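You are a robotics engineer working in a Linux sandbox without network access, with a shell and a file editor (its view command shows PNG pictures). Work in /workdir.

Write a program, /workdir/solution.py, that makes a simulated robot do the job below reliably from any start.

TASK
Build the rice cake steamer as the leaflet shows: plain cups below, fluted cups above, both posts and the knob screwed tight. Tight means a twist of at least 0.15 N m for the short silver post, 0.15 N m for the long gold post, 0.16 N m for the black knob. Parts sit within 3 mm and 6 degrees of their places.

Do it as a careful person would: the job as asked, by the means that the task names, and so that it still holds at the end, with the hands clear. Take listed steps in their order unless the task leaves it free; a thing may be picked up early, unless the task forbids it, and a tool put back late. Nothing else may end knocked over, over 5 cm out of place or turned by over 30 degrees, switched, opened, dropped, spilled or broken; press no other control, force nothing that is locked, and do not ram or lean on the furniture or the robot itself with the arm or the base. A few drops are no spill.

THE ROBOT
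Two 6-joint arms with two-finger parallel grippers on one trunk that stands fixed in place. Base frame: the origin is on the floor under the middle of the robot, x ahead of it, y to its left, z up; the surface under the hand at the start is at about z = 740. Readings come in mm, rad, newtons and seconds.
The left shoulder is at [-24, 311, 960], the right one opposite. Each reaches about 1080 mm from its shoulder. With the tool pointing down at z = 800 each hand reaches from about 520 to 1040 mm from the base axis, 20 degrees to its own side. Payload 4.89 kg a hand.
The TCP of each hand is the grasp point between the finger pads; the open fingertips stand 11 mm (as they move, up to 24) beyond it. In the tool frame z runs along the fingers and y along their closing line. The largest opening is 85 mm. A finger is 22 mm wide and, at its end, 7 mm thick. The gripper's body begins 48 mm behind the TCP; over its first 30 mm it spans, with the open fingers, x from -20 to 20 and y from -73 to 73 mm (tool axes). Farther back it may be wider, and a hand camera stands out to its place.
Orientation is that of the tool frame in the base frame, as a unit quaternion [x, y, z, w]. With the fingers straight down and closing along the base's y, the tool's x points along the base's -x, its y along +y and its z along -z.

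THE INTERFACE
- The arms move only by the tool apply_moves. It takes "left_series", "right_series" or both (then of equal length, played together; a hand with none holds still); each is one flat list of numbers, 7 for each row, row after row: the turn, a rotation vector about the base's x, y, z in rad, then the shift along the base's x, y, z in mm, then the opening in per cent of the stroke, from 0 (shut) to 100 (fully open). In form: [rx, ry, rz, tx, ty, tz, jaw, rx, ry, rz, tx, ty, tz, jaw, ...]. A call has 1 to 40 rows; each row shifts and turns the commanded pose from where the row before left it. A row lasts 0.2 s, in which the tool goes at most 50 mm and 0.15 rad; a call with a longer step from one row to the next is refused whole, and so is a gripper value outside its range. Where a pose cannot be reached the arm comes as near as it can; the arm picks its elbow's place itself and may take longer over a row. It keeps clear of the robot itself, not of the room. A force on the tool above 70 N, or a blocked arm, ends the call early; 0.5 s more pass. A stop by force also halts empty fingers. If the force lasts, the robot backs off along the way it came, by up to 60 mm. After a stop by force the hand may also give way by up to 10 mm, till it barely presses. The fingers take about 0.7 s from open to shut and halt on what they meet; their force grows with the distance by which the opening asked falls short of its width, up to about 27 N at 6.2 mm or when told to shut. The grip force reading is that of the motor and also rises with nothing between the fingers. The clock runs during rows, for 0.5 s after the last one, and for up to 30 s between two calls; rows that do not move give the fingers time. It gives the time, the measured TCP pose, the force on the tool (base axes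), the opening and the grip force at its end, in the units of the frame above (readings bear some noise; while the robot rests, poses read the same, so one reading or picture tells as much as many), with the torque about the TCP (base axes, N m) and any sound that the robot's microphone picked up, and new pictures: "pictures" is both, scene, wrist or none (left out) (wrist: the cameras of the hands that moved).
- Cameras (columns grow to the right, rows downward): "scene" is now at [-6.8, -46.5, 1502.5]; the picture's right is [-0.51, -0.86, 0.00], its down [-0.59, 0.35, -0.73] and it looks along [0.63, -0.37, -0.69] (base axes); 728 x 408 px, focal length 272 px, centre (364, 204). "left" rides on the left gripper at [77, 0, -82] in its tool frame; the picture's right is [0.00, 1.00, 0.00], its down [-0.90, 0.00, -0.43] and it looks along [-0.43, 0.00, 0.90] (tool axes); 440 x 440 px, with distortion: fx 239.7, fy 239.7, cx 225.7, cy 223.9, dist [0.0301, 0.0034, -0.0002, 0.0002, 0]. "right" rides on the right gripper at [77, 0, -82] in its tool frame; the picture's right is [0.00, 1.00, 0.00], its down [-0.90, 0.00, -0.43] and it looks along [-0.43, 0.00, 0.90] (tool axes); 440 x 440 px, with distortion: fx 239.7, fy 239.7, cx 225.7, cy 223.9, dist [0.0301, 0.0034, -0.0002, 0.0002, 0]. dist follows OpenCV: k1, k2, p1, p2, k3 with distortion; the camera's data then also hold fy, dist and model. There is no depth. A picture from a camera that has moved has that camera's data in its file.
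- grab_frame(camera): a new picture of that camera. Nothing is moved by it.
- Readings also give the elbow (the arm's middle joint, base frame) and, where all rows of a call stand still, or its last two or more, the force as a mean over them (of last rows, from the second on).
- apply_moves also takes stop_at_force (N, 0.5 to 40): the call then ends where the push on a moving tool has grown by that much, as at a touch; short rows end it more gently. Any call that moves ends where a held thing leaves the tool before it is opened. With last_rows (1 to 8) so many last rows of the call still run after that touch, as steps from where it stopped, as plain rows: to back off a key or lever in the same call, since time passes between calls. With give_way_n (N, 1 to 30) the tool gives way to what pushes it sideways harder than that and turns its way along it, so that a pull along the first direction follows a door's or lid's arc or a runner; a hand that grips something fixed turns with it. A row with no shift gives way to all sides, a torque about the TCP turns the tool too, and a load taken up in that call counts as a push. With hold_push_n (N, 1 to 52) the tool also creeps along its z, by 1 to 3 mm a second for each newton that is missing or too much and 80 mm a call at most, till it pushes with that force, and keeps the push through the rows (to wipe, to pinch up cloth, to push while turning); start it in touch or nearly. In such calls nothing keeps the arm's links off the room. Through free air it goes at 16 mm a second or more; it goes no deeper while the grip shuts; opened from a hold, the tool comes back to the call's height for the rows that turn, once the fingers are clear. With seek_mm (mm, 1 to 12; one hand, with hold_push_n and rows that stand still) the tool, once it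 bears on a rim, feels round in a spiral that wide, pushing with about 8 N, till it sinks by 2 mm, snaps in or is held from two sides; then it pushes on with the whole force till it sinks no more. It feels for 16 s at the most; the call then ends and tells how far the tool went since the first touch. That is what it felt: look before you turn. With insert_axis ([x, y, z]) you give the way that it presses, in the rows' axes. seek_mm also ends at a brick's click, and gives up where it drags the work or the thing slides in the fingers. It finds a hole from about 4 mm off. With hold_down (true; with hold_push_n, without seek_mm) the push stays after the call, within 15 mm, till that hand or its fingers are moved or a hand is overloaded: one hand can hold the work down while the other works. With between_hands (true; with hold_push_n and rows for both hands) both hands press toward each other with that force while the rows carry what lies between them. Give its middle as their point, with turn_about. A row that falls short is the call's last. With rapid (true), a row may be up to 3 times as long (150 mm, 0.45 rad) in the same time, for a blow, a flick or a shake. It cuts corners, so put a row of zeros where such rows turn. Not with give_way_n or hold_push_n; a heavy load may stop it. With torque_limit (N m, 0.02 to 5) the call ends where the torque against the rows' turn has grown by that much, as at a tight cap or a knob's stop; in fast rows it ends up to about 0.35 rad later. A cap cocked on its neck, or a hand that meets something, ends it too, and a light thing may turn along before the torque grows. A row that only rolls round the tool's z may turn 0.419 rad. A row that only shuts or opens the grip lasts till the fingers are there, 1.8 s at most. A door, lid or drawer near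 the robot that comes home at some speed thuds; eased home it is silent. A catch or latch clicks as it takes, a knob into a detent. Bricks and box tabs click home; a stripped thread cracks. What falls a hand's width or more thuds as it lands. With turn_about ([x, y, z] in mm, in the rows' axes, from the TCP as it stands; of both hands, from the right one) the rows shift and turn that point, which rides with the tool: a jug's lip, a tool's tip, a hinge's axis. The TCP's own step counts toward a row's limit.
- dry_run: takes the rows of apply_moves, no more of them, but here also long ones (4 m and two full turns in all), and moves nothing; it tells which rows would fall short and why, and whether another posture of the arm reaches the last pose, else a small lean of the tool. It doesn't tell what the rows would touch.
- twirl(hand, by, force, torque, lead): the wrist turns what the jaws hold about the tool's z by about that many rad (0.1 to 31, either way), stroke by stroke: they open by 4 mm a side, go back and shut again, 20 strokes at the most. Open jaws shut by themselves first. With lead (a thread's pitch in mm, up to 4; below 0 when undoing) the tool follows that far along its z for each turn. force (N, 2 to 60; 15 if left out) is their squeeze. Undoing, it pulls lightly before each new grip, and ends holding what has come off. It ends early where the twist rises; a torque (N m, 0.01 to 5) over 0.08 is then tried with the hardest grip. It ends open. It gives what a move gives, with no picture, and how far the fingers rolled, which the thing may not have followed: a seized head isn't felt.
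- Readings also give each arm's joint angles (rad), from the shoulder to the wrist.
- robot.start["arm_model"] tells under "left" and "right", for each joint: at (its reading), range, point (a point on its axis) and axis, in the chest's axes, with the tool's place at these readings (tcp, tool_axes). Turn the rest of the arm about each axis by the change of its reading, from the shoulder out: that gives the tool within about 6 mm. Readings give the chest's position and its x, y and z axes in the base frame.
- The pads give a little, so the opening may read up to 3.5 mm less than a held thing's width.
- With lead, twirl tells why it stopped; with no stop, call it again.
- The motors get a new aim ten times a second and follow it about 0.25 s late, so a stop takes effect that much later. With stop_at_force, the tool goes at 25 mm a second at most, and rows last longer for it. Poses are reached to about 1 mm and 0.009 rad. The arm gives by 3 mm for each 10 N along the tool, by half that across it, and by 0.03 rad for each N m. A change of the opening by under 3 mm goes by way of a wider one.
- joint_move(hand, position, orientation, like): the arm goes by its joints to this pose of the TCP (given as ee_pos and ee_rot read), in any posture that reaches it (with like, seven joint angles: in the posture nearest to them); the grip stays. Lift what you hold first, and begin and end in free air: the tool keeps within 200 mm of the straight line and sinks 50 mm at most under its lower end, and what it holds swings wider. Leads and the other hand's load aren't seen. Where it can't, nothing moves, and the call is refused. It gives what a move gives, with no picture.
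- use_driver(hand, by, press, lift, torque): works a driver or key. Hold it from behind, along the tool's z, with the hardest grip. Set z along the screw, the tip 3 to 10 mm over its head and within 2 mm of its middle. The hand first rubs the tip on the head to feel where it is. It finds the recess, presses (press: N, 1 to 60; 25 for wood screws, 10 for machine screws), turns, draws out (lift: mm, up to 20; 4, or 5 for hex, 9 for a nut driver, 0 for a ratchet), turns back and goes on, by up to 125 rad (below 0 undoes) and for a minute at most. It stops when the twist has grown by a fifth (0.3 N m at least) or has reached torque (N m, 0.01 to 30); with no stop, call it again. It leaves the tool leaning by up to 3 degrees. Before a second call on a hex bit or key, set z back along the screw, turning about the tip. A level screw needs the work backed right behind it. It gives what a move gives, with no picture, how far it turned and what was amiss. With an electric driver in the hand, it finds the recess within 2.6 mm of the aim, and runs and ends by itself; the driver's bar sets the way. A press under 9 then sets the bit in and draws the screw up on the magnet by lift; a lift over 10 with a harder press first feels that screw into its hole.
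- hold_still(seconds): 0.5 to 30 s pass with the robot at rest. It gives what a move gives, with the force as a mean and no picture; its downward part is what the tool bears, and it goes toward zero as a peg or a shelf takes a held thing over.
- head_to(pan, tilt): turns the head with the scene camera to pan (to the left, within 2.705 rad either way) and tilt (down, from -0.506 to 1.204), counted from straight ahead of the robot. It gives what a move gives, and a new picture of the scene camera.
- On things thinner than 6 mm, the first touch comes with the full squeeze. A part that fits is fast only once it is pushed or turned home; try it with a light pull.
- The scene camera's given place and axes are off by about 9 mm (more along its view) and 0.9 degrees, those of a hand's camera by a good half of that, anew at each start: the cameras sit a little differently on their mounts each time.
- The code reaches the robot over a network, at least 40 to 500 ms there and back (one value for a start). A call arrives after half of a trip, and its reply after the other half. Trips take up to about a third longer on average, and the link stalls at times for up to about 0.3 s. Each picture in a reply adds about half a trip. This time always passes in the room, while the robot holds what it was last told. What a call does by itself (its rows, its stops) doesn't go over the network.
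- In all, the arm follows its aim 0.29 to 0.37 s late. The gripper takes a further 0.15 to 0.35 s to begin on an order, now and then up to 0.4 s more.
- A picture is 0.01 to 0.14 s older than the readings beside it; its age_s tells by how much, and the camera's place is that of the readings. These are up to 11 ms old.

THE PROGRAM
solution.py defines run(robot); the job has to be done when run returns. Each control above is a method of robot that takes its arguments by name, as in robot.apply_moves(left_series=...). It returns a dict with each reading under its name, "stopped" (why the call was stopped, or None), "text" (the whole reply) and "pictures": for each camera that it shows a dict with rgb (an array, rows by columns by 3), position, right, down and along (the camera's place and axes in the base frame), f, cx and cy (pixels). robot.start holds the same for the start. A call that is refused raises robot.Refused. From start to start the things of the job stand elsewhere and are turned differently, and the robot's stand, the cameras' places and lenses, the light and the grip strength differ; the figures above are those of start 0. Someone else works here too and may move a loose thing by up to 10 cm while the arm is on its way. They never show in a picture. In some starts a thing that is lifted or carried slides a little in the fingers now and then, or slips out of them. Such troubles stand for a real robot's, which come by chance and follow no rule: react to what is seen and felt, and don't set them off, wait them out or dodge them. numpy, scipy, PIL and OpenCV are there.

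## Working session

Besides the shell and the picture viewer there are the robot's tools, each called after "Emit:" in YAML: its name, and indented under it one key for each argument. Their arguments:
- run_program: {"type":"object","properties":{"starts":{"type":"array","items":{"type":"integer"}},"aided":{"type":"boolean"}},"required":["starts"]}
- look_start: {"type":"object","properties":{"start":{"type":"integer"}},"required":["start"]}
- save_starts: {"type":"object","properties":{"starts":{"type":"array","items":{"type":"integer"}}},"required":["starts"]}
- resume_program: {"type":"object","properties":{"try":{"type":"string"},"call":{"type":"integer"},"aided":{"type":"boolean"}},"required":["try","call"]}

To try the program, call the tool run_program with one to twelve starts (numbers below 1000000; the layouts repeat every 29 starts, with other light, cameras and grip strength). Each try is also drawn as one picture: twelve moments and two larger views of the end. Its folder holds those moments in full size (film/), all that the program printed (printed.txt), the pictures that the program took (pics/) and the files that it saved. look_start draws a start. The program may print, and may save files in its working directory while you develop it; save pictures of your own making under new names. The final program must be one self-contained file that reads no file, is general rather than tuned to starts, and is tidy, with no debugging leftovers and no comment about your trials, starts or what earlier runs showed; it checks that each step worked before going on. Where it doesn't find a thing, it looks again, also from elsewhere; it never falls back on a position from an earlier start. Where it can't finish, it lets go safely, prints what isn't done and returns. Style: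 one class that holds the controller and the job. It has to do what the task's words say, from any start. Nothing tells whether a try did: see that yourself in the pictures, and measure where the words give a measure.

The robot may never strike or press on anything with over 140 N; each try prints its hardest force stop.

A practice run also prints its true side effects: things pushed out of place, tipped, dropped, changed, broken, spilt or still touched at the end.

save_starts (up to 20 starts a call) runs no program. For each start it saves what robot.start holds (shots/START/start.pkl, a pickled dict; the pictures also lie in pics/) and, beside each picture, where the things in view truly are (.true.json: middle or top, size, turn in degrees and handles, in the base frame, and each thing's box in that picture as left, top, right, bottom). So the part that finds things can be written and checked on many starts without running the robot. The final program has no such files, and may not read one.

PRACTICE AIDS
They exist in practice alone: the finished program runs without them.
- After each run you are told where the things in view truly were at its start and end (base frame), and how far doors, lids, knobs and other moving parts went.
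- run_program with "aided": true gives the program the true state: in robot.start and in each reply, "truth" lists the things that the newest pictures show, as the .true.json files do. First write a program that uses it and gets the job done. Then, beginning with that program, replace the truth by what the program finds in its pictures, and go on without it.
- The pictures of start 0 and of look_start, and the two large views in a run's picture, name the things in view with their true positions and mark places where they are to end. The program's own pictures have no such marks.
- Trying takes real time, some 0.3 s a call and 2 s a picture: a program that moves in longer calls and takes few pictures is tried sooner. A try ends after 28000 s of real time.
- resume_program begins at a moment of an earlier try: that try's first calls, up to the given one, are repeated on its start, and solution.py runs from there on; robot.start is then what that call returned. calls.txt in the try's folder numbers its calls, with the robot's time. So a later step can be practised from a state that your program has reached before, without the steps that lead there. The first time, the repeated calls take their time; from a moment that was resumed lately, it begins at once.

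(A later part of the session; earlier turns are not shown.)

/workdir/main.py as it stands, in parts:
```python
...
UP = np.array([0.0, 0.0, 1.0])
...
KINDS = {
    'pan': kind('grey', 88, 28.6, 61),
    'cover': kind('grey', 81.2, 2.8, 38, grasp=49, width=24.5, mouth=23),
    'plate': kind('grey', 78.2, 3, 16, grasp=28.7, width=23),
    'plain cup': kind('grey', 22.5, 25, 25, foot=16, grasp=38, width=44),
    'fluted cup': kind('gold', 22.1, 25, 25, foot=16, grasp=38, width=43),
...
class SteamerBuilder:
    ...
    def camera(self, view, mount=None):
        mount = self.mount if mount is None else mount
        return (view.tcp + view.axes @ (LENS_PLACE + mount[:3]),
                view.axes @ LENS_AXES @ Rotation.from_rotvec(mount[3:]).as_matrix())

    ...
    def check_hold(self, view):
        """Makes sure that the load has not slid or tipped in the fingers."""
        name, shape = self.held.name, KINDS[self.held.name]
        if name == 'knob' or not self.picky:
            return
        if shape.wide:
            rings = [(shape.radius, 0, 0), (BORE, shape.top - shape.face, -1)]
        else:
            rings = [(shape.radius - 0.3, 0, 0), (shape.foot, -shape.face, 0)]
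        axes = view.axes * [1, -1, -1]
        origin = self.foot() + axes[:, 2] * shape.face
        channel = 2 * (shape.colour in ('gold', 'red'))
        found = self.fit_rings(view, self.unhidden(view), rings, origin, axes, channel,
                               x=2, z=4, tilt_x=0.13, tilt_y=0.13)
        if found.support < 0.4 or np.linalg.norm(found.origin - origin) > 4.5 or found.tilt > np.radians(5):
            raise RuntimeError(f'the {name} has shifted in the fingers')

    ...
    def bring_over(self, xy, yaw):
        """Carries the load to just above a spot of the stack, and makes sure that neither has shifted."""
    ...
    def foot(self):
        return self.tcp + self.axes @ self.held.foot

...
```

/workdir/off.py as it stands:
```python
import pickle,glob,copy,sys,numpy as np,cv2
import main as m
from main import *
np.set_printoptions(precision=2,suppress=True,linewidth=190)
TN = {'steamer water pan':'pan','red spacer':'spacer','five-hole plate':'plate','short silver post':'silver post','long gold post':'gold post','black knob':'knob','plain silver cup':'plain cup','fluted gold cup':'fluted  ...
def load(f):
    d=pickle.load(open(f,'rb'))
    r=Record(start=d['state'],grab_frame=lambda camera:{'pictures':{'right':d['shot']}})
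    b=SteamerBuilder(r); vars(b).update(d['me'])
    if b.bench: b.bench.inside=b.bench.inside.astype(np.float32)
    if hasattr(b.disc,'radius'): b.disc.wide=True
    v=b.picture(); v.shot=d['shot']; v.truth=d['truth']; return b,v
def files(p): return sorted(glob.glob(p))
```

```bash
cd /workdir && cat > thold.py <<'EOF'
from off import *
import collections
S=collections.defaultdict(list)
for f in sum((files(r+'/v*bring_over.pkl') for r in sys.argv[1:]),[]):
    d=pickle.load(open(f,'rb')); h=d['me']['held']
    if h.name=='knob': continue
    b,v=load(f); sh=KINDS[h.name]; out={}
    fr=b.fit_rings
    def spy(view,mask,rings,origin,*a,**k):
        r=fr(view,mask,rings,origin,*a,**k); out.update(r=r,o=origin); return r
    b.fit_rings=spy; b.picky=True
    try: b.check_hold(v); al=0
    except RuntimeError: al=1
    T=[t for t in v.truth if TN.get(t['name'])==h.name]
    if not T: continue
    t=min(T,key=lambda t:np.linalg.norm(t['centre']-b.tcp)); e=np.array(t['centre'])-b.foot()-UP*sh.top/2
    r=out['r']; dd=r.origin-out['o']
    S[h.name].append((r.support,np.linalg.norm(dd[:2]),dd[2],np.degrees(r.tilt),np.linalg.norm(e[:2]),e[2],t['tilt'],al,f))
for n,L in S.items():
    A=np.array([l[:8] for l in L]); print(n,len(L),'alarms',A[:,7].sum(),'median',np.median(A,0)[:7],'sd',A.std(0)[:7])
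    for l in L:
        if l[7] or abs(l[2])>3.3 or l[6]>3 or abs(l[5])>3: print('   ',np.array(l[:8]),l[8][5:24])
EOF
python thold.py runs/03[1-7]*
```

```text
spacer 28 alarms 0.0 median [0.93 0.55 0.59 1.29 0.46 0.05 0.  ] sd [0.04 0.29 0.58 0.25 0.25 0.41 0.45]
plate 51 alarms 0.0 median [ 0.91  0.21  0.31  0.33  1.52 -0.19 12.  ] sd [0.04 0.26 0.25 0.36 0.64 0.45 5.45]
    [ 0.94  0.03  0.24  0.23  2.17  0.26 13.    0.  ] 031_start32/v0051_b
    [ 0.9   0.24  0.17  0.19  1.52 -0.79 12.    0.  ] 031_start32/v0210_b
    [ 0.87  0.31  0.54  0.14  1.24 -0.3  12.    0.  ] 031_start34/v0051_b
    [ 0.85  1.15  0.7   0.37  2.06  0.56 12.    0.  ] 031_start34/v0209_b
    [ 0.92  0.11  0.08  0.29  2.15 -0.74 12.    0.  ] 031_start35/v0049_b
    [ 0.89  0.09  0.34  0.17  1.38  0.45 13.    0.  ] 031_start35/v0212_b
    [ 0.91  0.27  0.3   0.66  2.2   0.16 13.    0.  ] 031_start36/v0049_b
    [ 0.84  0.01  0.47  0.81  1.99 -0.48 13.    0.  ] 031_start36/v0204_b
    [ 0.97  0.09  0.23  0.28  1.83 -0.02 13.    0.  ] 031_start43/v0060_b
    [ 0.93  0.14  0.14  0.04  2.29 -0.63 13.    0.  ] 031_start43/v0217_b
    [ 0.88  0.45  0.47  1.15  1.61 -0.41 13.    0.  ] 031_start44/v0051_b
    [ 0.92  0.51 -0.17  0.27  2.14 -0.57 13.    0.  ] 031_start44/v0210_b
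    [ 0.92  0.43  0.08  0.14  2.17 -0.66 12.    0.  ] 031_start45/v0049_b
    [ 0.92  0.27  0.35  0.34  1.78 -0.19 12.    0.  ] 031_start45/v0206_b
    [ 0.95  0.02  0.31  0.08  1.62  0.16 13.    0.  ] 031_start46/v0049_b
    [ 0.91  0.15  0.39  0.32  1.88  0.14 12.    0.  ] 031_start46/v0239_b
    [ 0.83  0.25  0.3   0.66  1.64 -0.63 12.    0.  ] 031_start47/v0050_b
    [ 0.92  0.07  0.33  0.15  1.76 -0.24 13.    0.  ] 031_start47/v0207_b
    [ 0.97  0.37  0.29  0.45  1.58 -0.03 12.    0.  ] 031_start48/v0054_b
    [ 0.93  0.32  0.06  0.15  1.29  0.19 13.    0.  ] 031_start48/v0228_b
    [ 0.89  0.92  0.43  0.64  1.34  0.24 12.    0.  ] 031_start51/v0051_b
    [ 0.93  0.59  1.59  1.41  1.94  0.95 14.    0.  ] 031_start51/v0095_b
    [ 0.96  0.49  0.43  0.64  1.11 -0.48 13.    0.  ] 031_start51/v0260_b
    [ 0.96  0.76  0.17  0.47  1.   -0.57 13.    0.  ] 031_start53/v0049_b
    [ 0.9   0.59  0.28  0.41  1.65 -0.43 13.    0.  ] 031_start53/v0212_b
    [ 0.94  0.92  0.23  0.59  0.97  0.1  12.    0.  ] 032_start21/v0049_b
    [ 0.89  0.66  0.21  0.44  0.99 -0.7  12.    0.  ] 032_start21/v0290_b
    [ 0.89  0.08  0.42  0.32  1.84  0.16 13.    0.  ] 032_start3/v0049_br
    [ 0.88  0.37  0.55  0.21  1.77 -0.75 12.    0.  ] 032_start3/v0242_br
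    [ 0.88  0.14  0.52  0.14  1.81  0.35 12.    0.  ] 032_start35/v0049_b
    [ 0.85  0.35  0.71  0.52  1.52  0.31 12.    0.  ] 032_start35/v0225_b
    [ 0.91  0.21  0.07  0.39  2.08 -0.45 12.    0.  ] 032_start46/v0049_b
    [ 0.88  0.14  0.22  0.24  1.52 -0.42 13.    0.  ] 032_start46/v0251_b
    [ 0.95  0.05  0.22  0.18  1.47 -0.04 12.    0.  ] 032_start48/v0065_b
    [ 0.95  0.02  0.31  0.37  1.95  0.24 12.    0.  ] 032_start48/v0241_b
    [ 0.94  0.47  0.27  0.53  1.17 -0.45 12.    0.  ] 032_start51/v0049_b
    [ 0.93  0.09  0.51  0.14  1.92 -0.33 13.    0.  ] 032_start51/v0225_b
silver post 28 alarms 1.0 median [ 0.77  1.75  2.12  0.52  0.43 -0.04  0.  ] sd [0.07 0.61 1.35 1.34 0.26 2.15 0.41]
    [  0.56   0.11  -4.61   7.54   0.37 -11.46   0.     1.  ] 031_start46/v0068_b
plain cup 112 alarms 1.0 median [ 0.85  0.81 -0.16  0.66  0.44  0.47  0.  ] sd [0.06 0.37 0.32 0.75 0.26 0.42 0.81]
    [0.89 1.05 1.14 4.7  1.07 2.07 4.   0.  ] 031_start53/v0179_b
    [0.89 0.37 1.07 5.14 1.33 2.23 5.   1.  ] 032_start46/v0120_b
    [0.87 1.04 0.53 2.58 0.84 1.8  4.   0.  ] 034_start21/v0266_b
gold post 16 alarms 0.0 median [0.88 1.03 1.11 0.3  0.64 0.06 0.  ] sd [0.04 0.36 0.44 0.37 0.29 0.44 0.48]
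fluted cup 114 alarms 4.0 median [ 0.75  1.72 -1.3   1.02  0.45  0.46  0.  ] sd [0.05 0.52 0.73 1.17 0.25 0.48 1.11]
    [ 0.72  3.6  -3.78  4.21  0.41  1.63  2.    1.  ] 031_start47/v0269_b
    [ 0.71  1.78 -2.75  5.24  0.54  0.43  0.    1.  ] 031_start47/v0304_b
    [ 0.78  2.52 -0.45  5.36  1.64  1.86  5.    1.  ] 031_start51/v0401_b
    [ 0.82  1.73  1.28  9.64  1.58  3.07 10.    1.  ] 031_start53/v0274_b
cover 21 alarms 0.0 median [ 0.88  0.24  0.34  0.3   4.17 -0.38 12.  ] sd [0.04 0.3  0.3  0.23 1.54 0.44 4.77]
    [ 0.89  0.33 -0.02  0.35  3.39 -0.85 12.    0.  ] 031_start32/v0366_b
    [ 0.91  0.6   0.82  0.09  3.29 -0.32 12.    0.  ] 031_start34/v0368_b
    [ 0.84  0.88  0.79  0.03  4.4  -0.08 13.    0.  ] 031_start35/v0371_b
    [ 0.82  1.16  0.62  0.33  4.17 -0.93 12.    0.  ] 031_start36/v0365_b
    [ 0.83  0.02  0.34  0.14  3.87 -0.94 13.    0.  ] 031_start43/v0372_b
    [ 0.92  0.11  0.28  0.18  4.44 -0.16 13.    0.  ] 031_start44/v0386_b
    [ 0.86  0.23  0.27  0.48  3.13 -0.4  13.    0.  ] 031_start45/v0385_b
    [ 0.95  0.09  0.39  0.12  4.39 -0.88 13.    0.  ] 031_start46/v0427_b
    [ 0.89  0.4   0.33  0.49  3.78 -0.38 13.    0.  ] 031_start47/v0433_b
    [ 0.9   0.    0.04  0.08  4.96 -0.31 13.    0.  ] 031_start48/v0421_b
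    [ 0.89  0.06 -0.03  0.2   4.24 -0.39 13.    0.  ] 031_start51/v0468_b
    [ 0.87  0.26  0.47  0.97  4.21 -0.18 12.    0.  ] 031_start53/v0403_b
    [ 0.86  0.24  0.13  0.17  4.74 -0.87 13.    0.  ] 032_start3/v0414_br
    [ 0.93  0.12  0.36  0.3   4.47  0.29 13.    0.  ] 032_start35/v0387_b
    [ 0.93  0.24  0.11  0.52  4.2  -1.09 12.    0.  ] 032_start46/v0422_b
    [ 0.92  0.36  0.07  0.43  4.08 -0.39 12.    0.  ] 032_start48/v0404_b
    [ 0.88  0.2   0.01  0.37  4.77 -1.17 12.    0.  ] 032_start51/v0395_b
```

```bash
cd /workdir && python - <<'EOF'
s=open('thold.py').read()
s=s.replace("    S[h.name].append((r.support,np.linalg.norm(dd[:2]),dd[2]","    u=out['o']-b.camera(v)[0]; u/=np.linalg.norm(u)\n    if not sh.wide: S[h.name].append((r.support,np.linalg.norm(np.cross(dd,u)),dd@u").replace("abs(l[2])>3.3","abs(l[2])>3.8 or l[1]>1.6")
open('thold.py','w').write(s)
EOF
python thold.py runs/03[0-7]* runs/02[6-9]*; python - <<'EOF'
import glob,json,cv2,numpy as np
ims=[]
for r,ax in (('103',(786,-475)),('106',(770,-459)),('108',(777,-460)),('109',(767,-486))):
    n=0
    for f in sorted(glob.glob(f'/workdir/runs/035_start{r}/pics/*right.json')):
        j=json.load(open(f)); p=np.array(j['position'])
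        print(r,f[-14:-11],p,end=' | ') if 60<int(f[-14:-11]) else None
    print()
EOF
```

```text
spacer 52 alarms 0.0 median [ 0.93  0.12 -0.51  1.17  0.46 -0.04  0.  ] sd [ 0.04  0.13  0.64  0.31  0.24  0.37 34.58]
    [  0.98   0.35  -0.87   2.28   0.64   0.29 180.     0.  ] 026_start26/v0053_b
    [  0.92   0.14  -0.31   0.93   0.17  -0.31 180.     0.  ] 027_start11/v0141_b
silver post 51 alarms 2.0 median [ 0.78  0.27 -2.68  0.5   0.43 -0.05  0.  ] sd [0.06 0.46 1.12 1.02 0.26 1.65 0.4 ]
    [ 0.82  0.5  -3.84  0.18  0.68 -0.21  0.    0.  ] 031_start32/v0067_b
    [  0.56   3.29   3.24   7.54   0.37 -11.46   0.     1.  ] 031_start46/v0068_b
    [ 0.76  0.06 -3.95  0.86  0.53 -0.15  0.    0.  ] 033_start2/v0152_br
    [ 0.77  0.1  -3.86  0.79  0.25  0.12  1.    0.  ] 036_start109/v0066_
    [ 0.75  0.53 -3.81  0.35  0.98  0.2   0.    0.  ] 037_start108/v0064_
    [ 0.8   0.07 -4.2   0.62  0.27 -0.24  1.    0.  ] 026_start13/v0096_b
    [ 0.66  0.32 -5.1   0.59  0.3  -0.28  0.    1.  ] 028_start8/v0065_br
    [ 0.81  0.33 -3.93  0.68  0.43 -0.38  0.    0.  ] 028_start8/v0083_br
plain cup 229 alarms 1.0 median [0.85 0.54 0.65 0.67 0.44 0.41 0.  ] sd [0.06 0.28 0.42 0.67 0.26 0.46 0.66]
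    [ 0.89  1.52 -0.26  4.7   1.07  2.07  4.    0.  ] 031_start53/v0179_b
    [ 0.89  0.96 -0.59  5.14  1.33  2.23  5.    1.  ] 032_start46/v0120_b
    [0.87 1.14 0.23 2.58 0.84 1.8  4.   0.  ] 034_start21/v0266_b
gold post 31 alarms 0.0 median [ 0.89  0.13 -1.52  0.31  0.51 -0.03  0.  ] sd [0.05 0.15 0.58 0.31 0.25 0.4  0.44]
fluted cup 223 alarms 7.0 median [0.75 0.54 2.17 0.95 0.47 0.46 0.  ] sd [0.05 0.34 0.98 1.18 0.28 0.5  1.2 ]
    [0.68 0.42 4.28 0.91 0.32 0.96 0.   0.  ] 031_start46/v0331_b
    [0.72 0.4  5.2  4.21 0.41 1.63 2.   1.  ] 031_start47/v0269_b
    [0.71 0.39 3.26 5.24 0.54 0.43 0.   1.  ] 031_start47/v0304_b
    [0.78 1.57 2.02 5.36 1.64 1.86 5.   1.  ] 031_start51/v0401_b
    [ 0.82  2.15  0.07  9.64  1.58  3.07 10.    1.  ] 031_start53/v0274_b
    [ 0.68  0.27  4.16  3.35  0.19 -0.07  1.    0.  ] 032_start51/v0300_b
    [0.62 0.44 4.39 0.77 0.32 0.8  0.   0.  ] 034_start21/v0565_b
    [0.72 0.49 4.15 2.15 0.14 0.59 0.   0.  ] 026_start11/v0460_b
    [0.76 1.3  2.38 4.14 1.2  1.49 4.   0.  ] 026_start11/v0506_b
    [0.79 2.46 1.97 8.09 2.08 2.55 8.   1.  ] 026_start28/v0315_b
    [0.73 0.64 3.86 0.23 0.22 0.55 0.   0.  ] 026_start28/v0398_b
    [0.79 1.78 0.67 7.32 1.61 2.   7.   1.  ] 027_start11/v0481_b
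    [0.71 0.5  4.18 0.88 0.35 0.82 0.   0.  ] 027_start13/v0356_b
    [0.65 0.17 4.05 3.59 0.64 0.55 0.   0.  ] 028_start10/v0293_b
    [0.68 0.31 4.44 1.52 0.46 0.93 0.   0.  ] 028_start12/v0270_b
    [ 0.67  0.2   4.34  2.08  0.07 -0.15  0.    0.  ] 028_start21/v0338_b
    [ 0.69  1.97 -1.16  5.51  1.02  3.02  7.    1.  ] 028_start8/v0388_br
    [0.7  0.67 3.93 1.06 0.61 0.89 0.   0.  ] 029_start27/v0289_b
103 062 [ 716.2 -430.9  926.7] | 103 073 [ 756.6 -453.3 1019.7] | 103 075 [ 686.5 -254.8  939.8] | 103 079 [ 686.4 -255.7  853.3] | 103 084 [ 716.8 -431.5  930. ] | 103 094 [ 754.3 -454.1 1020.1] | 103 096 [ 582.7 -294.9  939.7] | 103 100 [ 584.1 -296.5  853.9] | 103 105 [ 717.5 -432.5  931. ] | 103 114 [ 755.  -456.7 1021.1] | 103 117 [ 583.3 -298.8  939.2] | 103 120 [ 582.8 -296.5  853. ] | 103 125 [ 717.6 -432.7  930.1] | 103 172 [ 755.4 -455.9 1018.4] | 103 174 [ 274.6 -557.1  937.7] | 103 178 [ 274.6 -556.5  858.6] | 103 182 [ 760.2 -481.1  984.2] | 103 189 [ 758.  -456.4 1019. ] | 103 191 [ 423.4 -521.   938.4] | 103 194 [ 424.1 -517.1  859.8] | 103 199 [ 771.  -454.1  985.5] | 103 205 [ 758.4 -457.7 1019.8] | 103 208 [ 446.  -396.7  939.9] | 103 211 [ 443.7 -396.1  859.4] | 103 215 [ 787.9 -345.3  985.9] | 103 223 [ 759.7 -456.7 1020.3] | 103 225 [ 654.8 -274.4  938.9] | 103 228 [ 654.9 -275.4  860. ] | 103 233 [ 708.5 -576.2  987. ] | 103 240 [ 758.7 -458.1 1020.4] | 103 242 [ 729.8 -250.1  938.9] | 103 246 [ 730.3 -249.5  860.1] | 103 250 [ 664.  -432.1  985.4] | 103 257 [ 758.7 -457.6 1020.4] | 103 277 [ 758.5 -459.7 1019.3] | 103 279 [ 865.  -302.3  938.8] | 103 282 [ 867.5 -302.2  850.5] | 103 286 [ 722.5 -435.4  975.3] | 103 294 [ 758.8 -458.9 1075. ] | 103 296 [ 649.5 -205.6  939.9] | 103 299 [ 649.8 -206.5  861.9] | 103 304 [ 720.8 -434.6  987.5] | 103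 343 [ 760.  -457.5 1074.7] | 103 345 [ 340.2 -489.1  937.6] | 103 348 [ 340.9 -491.5  858.5] | 103 353 [ 765.4 -485.7 1045.3] | 103 360 [ 761.1 -459.3 1076.3] | 103 362 [ 396.4 -568.2  939.8] | 103 365 [ 398.2 -569.3  858.9] | 103 369 [ 779.5 -347.7 1043.5] | 103 377 [ 760.3 -460.2 1075.8] | 103 379 [ 407.7 -672.5  938.9] | 103 382 [ 410.5 -670.2  860. ] | 103 386 [ 772.3 -457.5 1045. ] | 103 394 [ 760.9 -460.6 1077. ] | 103 396 [ 513.3 -435.3  940.6] | 103 399 [ 517.4 -434.1  859.8] | 103 403 [ 718.1 -585.4 1044.2] | 103 410 [ 760.2 -459.4 1076.5] | 103 412 [ 554.9 -364.1  940.3] | 103 415 [ 554.2 -360.8  858.7] | 103 419 [ 664.1 -443.9 1046.1] | 103 425 [ 760.  -459.3 1074.7] | 103 444 [ 761.3 -459.6 1075.2] | 103 446 [ 556.  -574.8  940.2] | 103 449 [ 556.3 -576.7  869.9] | 103 453 [ 723.2 -437.5 1054.8] | 103 460 [ 762.4 -458.9 1114.2] | 103 462 [ 483.1 -295.5  939.1] | 103 465 [ 483.3 -296.3  850.9] | 103 470 [ 722.9 -436.8 1036.8] | 
106 062 [ 701.9 -418.7  926.7] | 106 070 [ 740.5 -442.9 1020.3] | 106 073 [1033.1 -187.9  963.9] | 106 077 [1048.  -177.3  877.4] | 106 088 [ 790.  -135.8  939.1] | 106 091 [ 790.4 -137.2  853.7] | 106 096 [ 701.9 -419.3  930.1] | 106 106 [ 740.9 -441.9 1019.9] | 106 108 [ 560.8 -370.4  939.7] | 106 112 [ 560.8 -370.6  853.9] | 106 116 [ 703.6 -419.1  929.8] | 106 160 [ 740.9 -442.  1019.6] | 106 162 [ 244.9 -545.7  939.3] | 106 165 [ 244.6 -543.4  858.9] | 106 170 [ 751.2 -475.5  984.1] | 106 177 [ 741.1 -443.1 1019.1] | 106 180 [ 384.2 -463.   939. ] | 106 183 [ 384.2 -465.6  858.9] | 106 187 [ 746.8 -445.9  984.8] | 106 194 [ 741.3 -441.7 1021.4] | 106 196 [ 359.1 -660.9  939.1] | 106 199 [ 360.4 -660.6  859.4] | 106 204 [ 714.5 -340.7  985.1] | 106 210 [ 741.4 -441.7 1020.9] | 106 213 [ 469.3 -384.1  940.7] | 106 216 [ 468.6 -381.5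  859.9] | 106 220 [ 772.8 -433.6  985.9] | 106 227 [ 741.2 -442.7 1019.6] | 106 229 [ 520.6 -446.6  938.9] | 106 232 [ 521.6 -444.8  859.7] | 106 237 [ 639.2 -471.4  986.7] | 106 243 [ 740.3 -441.6 1020.5] | 106 263 [ 741.4 -441.6 1020.1] | 106 265 [ 857.4 -311.6  939.2] | 106 268 [ 859.2 -312.4  849.3] | 106 272 [ 702.4 -418.7  974.9] | 106 279 [ 741.5 -441.3 1076.4] | 106 281 [ 628.4 -319.2  940.2] | 106 284 [ 627.5 -322.2  861.1] | 106 288 [ 704.3 -417.6  987. ] | 106 329 [ 742.2 -439.9 1075.9] | 106 331 [ 447.7 -519.6  939.5] | 106 334 [ 447.6 -520.   859.1] | 106 338 [ 754.  -475.6 1044.7] | 106 346 [ 742.9 -440.7 1076.3] | 106 348 [ 429.  -519.7  939.4] | 106 351 [ 428.3 -519.8  859.7] | 106 355 [ 748.3 -445.7 1044.5] | 106 362 [ 742.7 -441.7 1076.9] | 106 364 [ 471.2 -695.3  939.4] | 106 367 [ 471.6 -695.8  860.4] | 106 371 [ 712.5 -342.4 1045.8] | 106 377 [ 743.  -441.3 1076.4] | 106 380 [ 683.  -154.5  939.3] | 106 383 [ 681.7 -153.7  859.3] | 106 387 [ 775.5 -432.2 1045. ] | 106 393 [ 743.2 -440.7 1076.6] | 106 395 [ 673.  -204.2  940.1] | 106 398 [ 673.  -205.7  859.7] | 106 403 [ 643.9 -477.2 1045.3] | 106 409 [ 743.4 -439.8 1076.3] | 106 428 [ 741.2 -441.2 1076.2] | 106 430 [ 561.6 -588.8  940.1] | 106 433 [ 562.1 -588.6  870.3] | 106 437 [ 703.8 -418.3 1055.9] | 106 443 [ 742.3 -441.4 1113.7] | 106 445 [ 597.5 -275.   940.4] | 106 448 [ 597.8 -275.8  850.7] | 106 452 [ 703.2 -419.  1035.2] | 
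108 066 [ 749.6 -446.5 1021.1] | 108 068 [ 792.2 -137.8 1089.1] | 108 071 [ 831.1 -108.4  939.6] | 108 074 [ 828.6 -107.9  850.8] | 108 079 [ 712.5 -423.8  927.6] | 108 090 [ 749.8 -445.  1020. ] | 108 093 [ 730.6 -184.9  941.2] | 108 096 [ 727.  -185.4  853.1] | 108 101 [ 711.7 -421.9  928.6] | 108 111 [ 750.2 -446.1 1021.5] | 108 113 [ 575.8 -366.3  939.2] | 108 117 [ 574.8 -367.4  853.3] | 108 121 [ 710.8 -422.8  929. ] | 108 131 [ 751.  -443.3 1020.9] | 108 133 [ 575.  -365.9  939.7] | 108 136 [ 575.8 -365.4  854.9] | 108 141 [ 711.5 -422.5  930.8] | 108 195 [ 750.3 -443.7 1019.6] | 108 198 [ 383.  -691.5 1138.4] | 108 200 [ 512.8 -418.3 1137.9] | 108 202 [ 636.6 -822.1 1139.7] | 108 204 [ 754.9 -517.2 1139.6] | 108 206 [ 719.4 -179.2 1139.4] | 108 209 [ 824.6 -286.2 1108.7] | 108 211 [ 269.1 -887.   959.3] | 108 213 [ 414.8 -647.6 1139.5] | 108 216 [ 510.  -363.7 1139.2] | 108 218 [ 680.6 -750.4 1139.6] | 108 220 [ 781.9 -431.2 1139.9] | 108 222 [ 687.5 -101.7 1138.8] | 108 224 [ 818.7 -228.2 1109. ] | 108 227 [ 270.8 -884.8  959.5] | 108 229 [ 349.6 -728.2 1139.8] | 108 231 [ 509.1 -474.  1139.8] | 108 233 [ 581.5 -888.4 1139.4] | 108 235 [ 756.5 -604.9 1139.6] | 108 237 [ 742.5 -260.7 1138.9] | 108 240 [ 835.8 -339.3 1110.3] | 108 242 [ 267.7 -886.8  958.9] | 108 244 [ 395.4 -673.9 1139.7] | 108 246 [ 511.4 -397.  1140.5] | 108 249 [ 653.8 -791.7 1139.4] | 108 251 [ 776.9 -483.4 1140.2] | 108 253 [ 705.7 -146.7 1139.2] | 108 255 [ 821.3 -261.3 1109.8] | 108 258 [ 266.9 -885.9  959.8] | 
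109 065 [ 699.6 -444.   926.8] | 109 073 [ 736.1 -467.2 1021.1] | 109 076 [ 671.2 -312.4  936.5] | 109 080 [ 670.3 -316.   853.6] | 109 084 [ 700.5 -443.5  930.3] | 109 094 [ 737.1 -468.7 1020. ] | 109 097 [ 692.8 -329.3  939.5] | 109 100 [ 692.  -330.8  853.9] | 109 105 [ 700.8 -444.2  929.6] | 109 174 [ 738.2 -468.  1017.6] | 109 177 [ 383.2 -689.2 1139. ] | 109 179 [ 511.4 -418.2 1138.4] | 109 181 [ 634.7 -821.2 1139.3] | 109 183 [ 754.9 -516.  1138.5] | 109 186 [ 720.7 -177.7 1139.8] | 109 188 [ 824.8 -283.9 1107.7] | 109 190 [ 269.5 -884.4  958.7] | 109 193 [ 413.4 -648.2 1139.4] | 109 195 [ 506.9 -364.8 1137.7] | 109 197 [ 679.8 -749.6 1139.3] | 109 199 [ 781.1 -431.3 1140.2] | 109 201 [ 686.  -100.2 1139.8] | 109 204 [ 817.5 -228.7 1109. ] | 109 206 [ 272.4 -884.8  959.3] | 109 209 [ 348.  -726.3 1139.7] | 109 211 [ 508.2 -471.1 1139.3] | 109 213 [ 582.2 -887.4 1139.2] | 109 215 [ 755.5 -604.3 1139.6] | 109 217 [ 742.  -259.2 1138.2] | 109 220 [ 836.5 -340.4 1108.5] | 109 222 [ 269.2 -887.   959.2] | 109 224 [ 396.1 -672.3 1140.2] | 109 227 [ 511.6 -397.8 1138.8] | 109 229 [ 652.8 -791.7 1139.9] | 109 231 [ 777.3 -483.3 1139. ] | 109 233 [ 705.7 -146.4 1139.4] | 109 235 [ 819.9 -262.9 1109.7] | 109 238 [ 269.7 -884.1  959.1] | 
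```

```bash
cd /workdir && python - <<'EOF'
s = open('main.py').read()
def rep(a, b):
    global s
    assert s.count(a) == 1, (a, s.count(a))
    s = s.replace(a, b)
rep('''        if found.support < 0.4 or np.linalg.norm(found.origin - origin) > 4.5 or found.tilt > np.radians(5):
''', '''        sight = origin - self.camera(view)[0]    # along this line the picture tells little
        slip = np.linalg.norm(np.cross(found.origin - origin, sight)) / np.linalg.norm(sight)
        if found.support < 0.4 or slip > 2 or np.linalg.norm(found.origin - origin) > 7 or found.tilt > np.radians(5):
''')
open('main.py', 'w').write(s)
t=open('thold.py').read()
t=t.replace("if not sh.wide: S[","S[").replace("if l[7] or abs(l[2])>3.8 or l[1]>1.6 or l[6]>3 or abs(l[5])>3","if l[7] or l[1]>1.6 or abs(l[5])>3")
open('thold.py','w').write(t)
EOF
sed -n '/def regrip/,/def run_down/p' main.py; awk 'length > 120 {print FNR": "$0}' main.py; python thold.py runs/03[0-7]* runs/02[6-9]*; cat main.py dev.py > solution.py
```

```text
    def regrip(self, name, height):
        """Opens, winds the wrist back by whole flats of the part, and shuts again at this height."""
        shape = KINDS[name]
        flat = 2 * np.pi / shape.facets
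        self.grip(shape.width + 10)
        self.roll(flat * int((self.state['right_joint angles'][6] + ROLL_RANGE) / flat), 0.41)
        self.shift(UP * (self.table + height + shape.grasp - self.aim[2]))
        return abs(self.grip(0) - shape.width) < 4

    def tighten(self, name, seat):
        """Runs the part down its thread, then turns it in small steps; tells whether it came tight.

        A downward push keeps the pan from turning along; it is eased where it makes the fingers slide.
        """
        run = 2 * np.pi * KINDS[name].thread
        firm = TWIST if name == 'silver post' else 0.1    # it is not to give when those above it are tightened
        turned, twists, hindered, push = 0.0, [0.0], False, 9.0
        while turned < run + 4 * np.pi and len(twists) < 150 and sum(twist > 0.12 for twist in twists) < 25:
            wrist, yaw, height = self.state['right_joint angles'][6], self.angles[0], self.tcp[2]
            if twists[-1] >= TWIST and np.sort(twists)[-2] >= firm:
                break
            if wrist > ROLL_RANGE - 0.2 or height < self.table + seat + KINDS[name].grasp - 4.5:
                if not self.regrip(name, seat + max(0, run - turned) / (2 * np.pi)):
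                    return False
                continue
            if turned < run - 0.55 and not hindered:
                stroke = min(ROLL_RANGE - wrist, run - 0.4 - turned)
                hindered = bool(self.roll(-stroke, 0.3, hold_push_n=5, torque_limit=0.14))
            else:
                self.roll(-0.05 if twists[-1] > 0.07 else -0.12, 0.12, hold_push_n=push, hold_down=True)
                twists.append(self.state['right_wrist_torque'][2])
                hindered = len(twists) < 4 or max(twists[-3:]) > 0.07
                if self.tcp[2] < height - 0.15:
                    push = max(push - 0.25, 6.5)
                elif twists[-1] > 0.12:
                    push += 0.25
            turned += yaw - self.angles[0]
        return np.mean(np.sort(twists)[-2:]) > 0.165

    def run_down(self, name, seat):
spacer 52 alarms 0.0 median [ 0.93  0.12 -0.51  1.17  0.46 -0.04  0.  ] sd [ 0.04  0.13  0.64  0.31  0.24  0.37 34.58]
plate 97 alarms 1.0 median [ 0.91  0.24 -0.2   0.34  1.64 -0.2  12.  ] sd [0.05 0.37 0.6  0.47 0.55 0.85 4.34]
    [ 0.81  3.34  4.24  1.28  0.35 -7.25 12.    1.  ] 028_start21/v0244_b
silver post 51 alarms 1.0 median [ 0.78  0.27 -2.68  0.5   0.43 -0.05  0.  ] sd [0.06 0.46 1.12 1.02 0.26 1.65 0.4 ]
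    [  0.56   3.29   3.24   7.54   0.37 -11.46   0.     1.  ] 031_start46/v0068_b
plain cup 229 alarms 1.0 median [0.85 0.54 0.65 0.67 0.44 0.41 0.  ] sd [0.06 0.28 0.42 0.67 0.26 0.46 0.66]
    [ 0.89  0.96 -0.59  5.14  1.33  2.23  5.    1.  ] 032_start46/v0120_b
gold post 31 alarms 0.0 median [ 0.89  0.13 -1.52  0.31  0.51 -0.03  0.  ] sd [0.05 0.15 0.58 0.31 0.25 0.4  0.44]
fluted cup 223 alarms 6.0 median [0.75 0.54 2.17 0.95 0.47 0.46 0.  ] sd [0.05 0.34 0.98 1.18 0.28 0.5  1.2 ]
    [0.71 0.39 3.26 5.24 0.54 0.43 0.   1.  ] 031_start47/v0304_b
    [0.78 1.57 2.02 5.36 1.64 1.86 5.   1.  ] 031_start51/v0401_b
    [ 0.82  2.15  0.07  9.64  1.58  3.07 10.    1.  ] 031_start53/v0274_b
    [0.79 2.46 1.97 8.09 2.08 2.55 8.   1.  ] 026_start28/v0315_b
    [0.79 1.78 0.67 7.32 1.61 2.   7.   1.  ] 027_start11/v0481_b
    [ 0.69  1.97 -1.16  5.51  1.02  3.02  7.    1.  ] 028_start8/v0388_br
cover 36 alarms 0.0 median [ 0.88  0.22 -0.17  0.32  4.18 -0.39 13.  ] sd [0.04 0.15 0.47 0.27 1.27 0.42 3.83]
```

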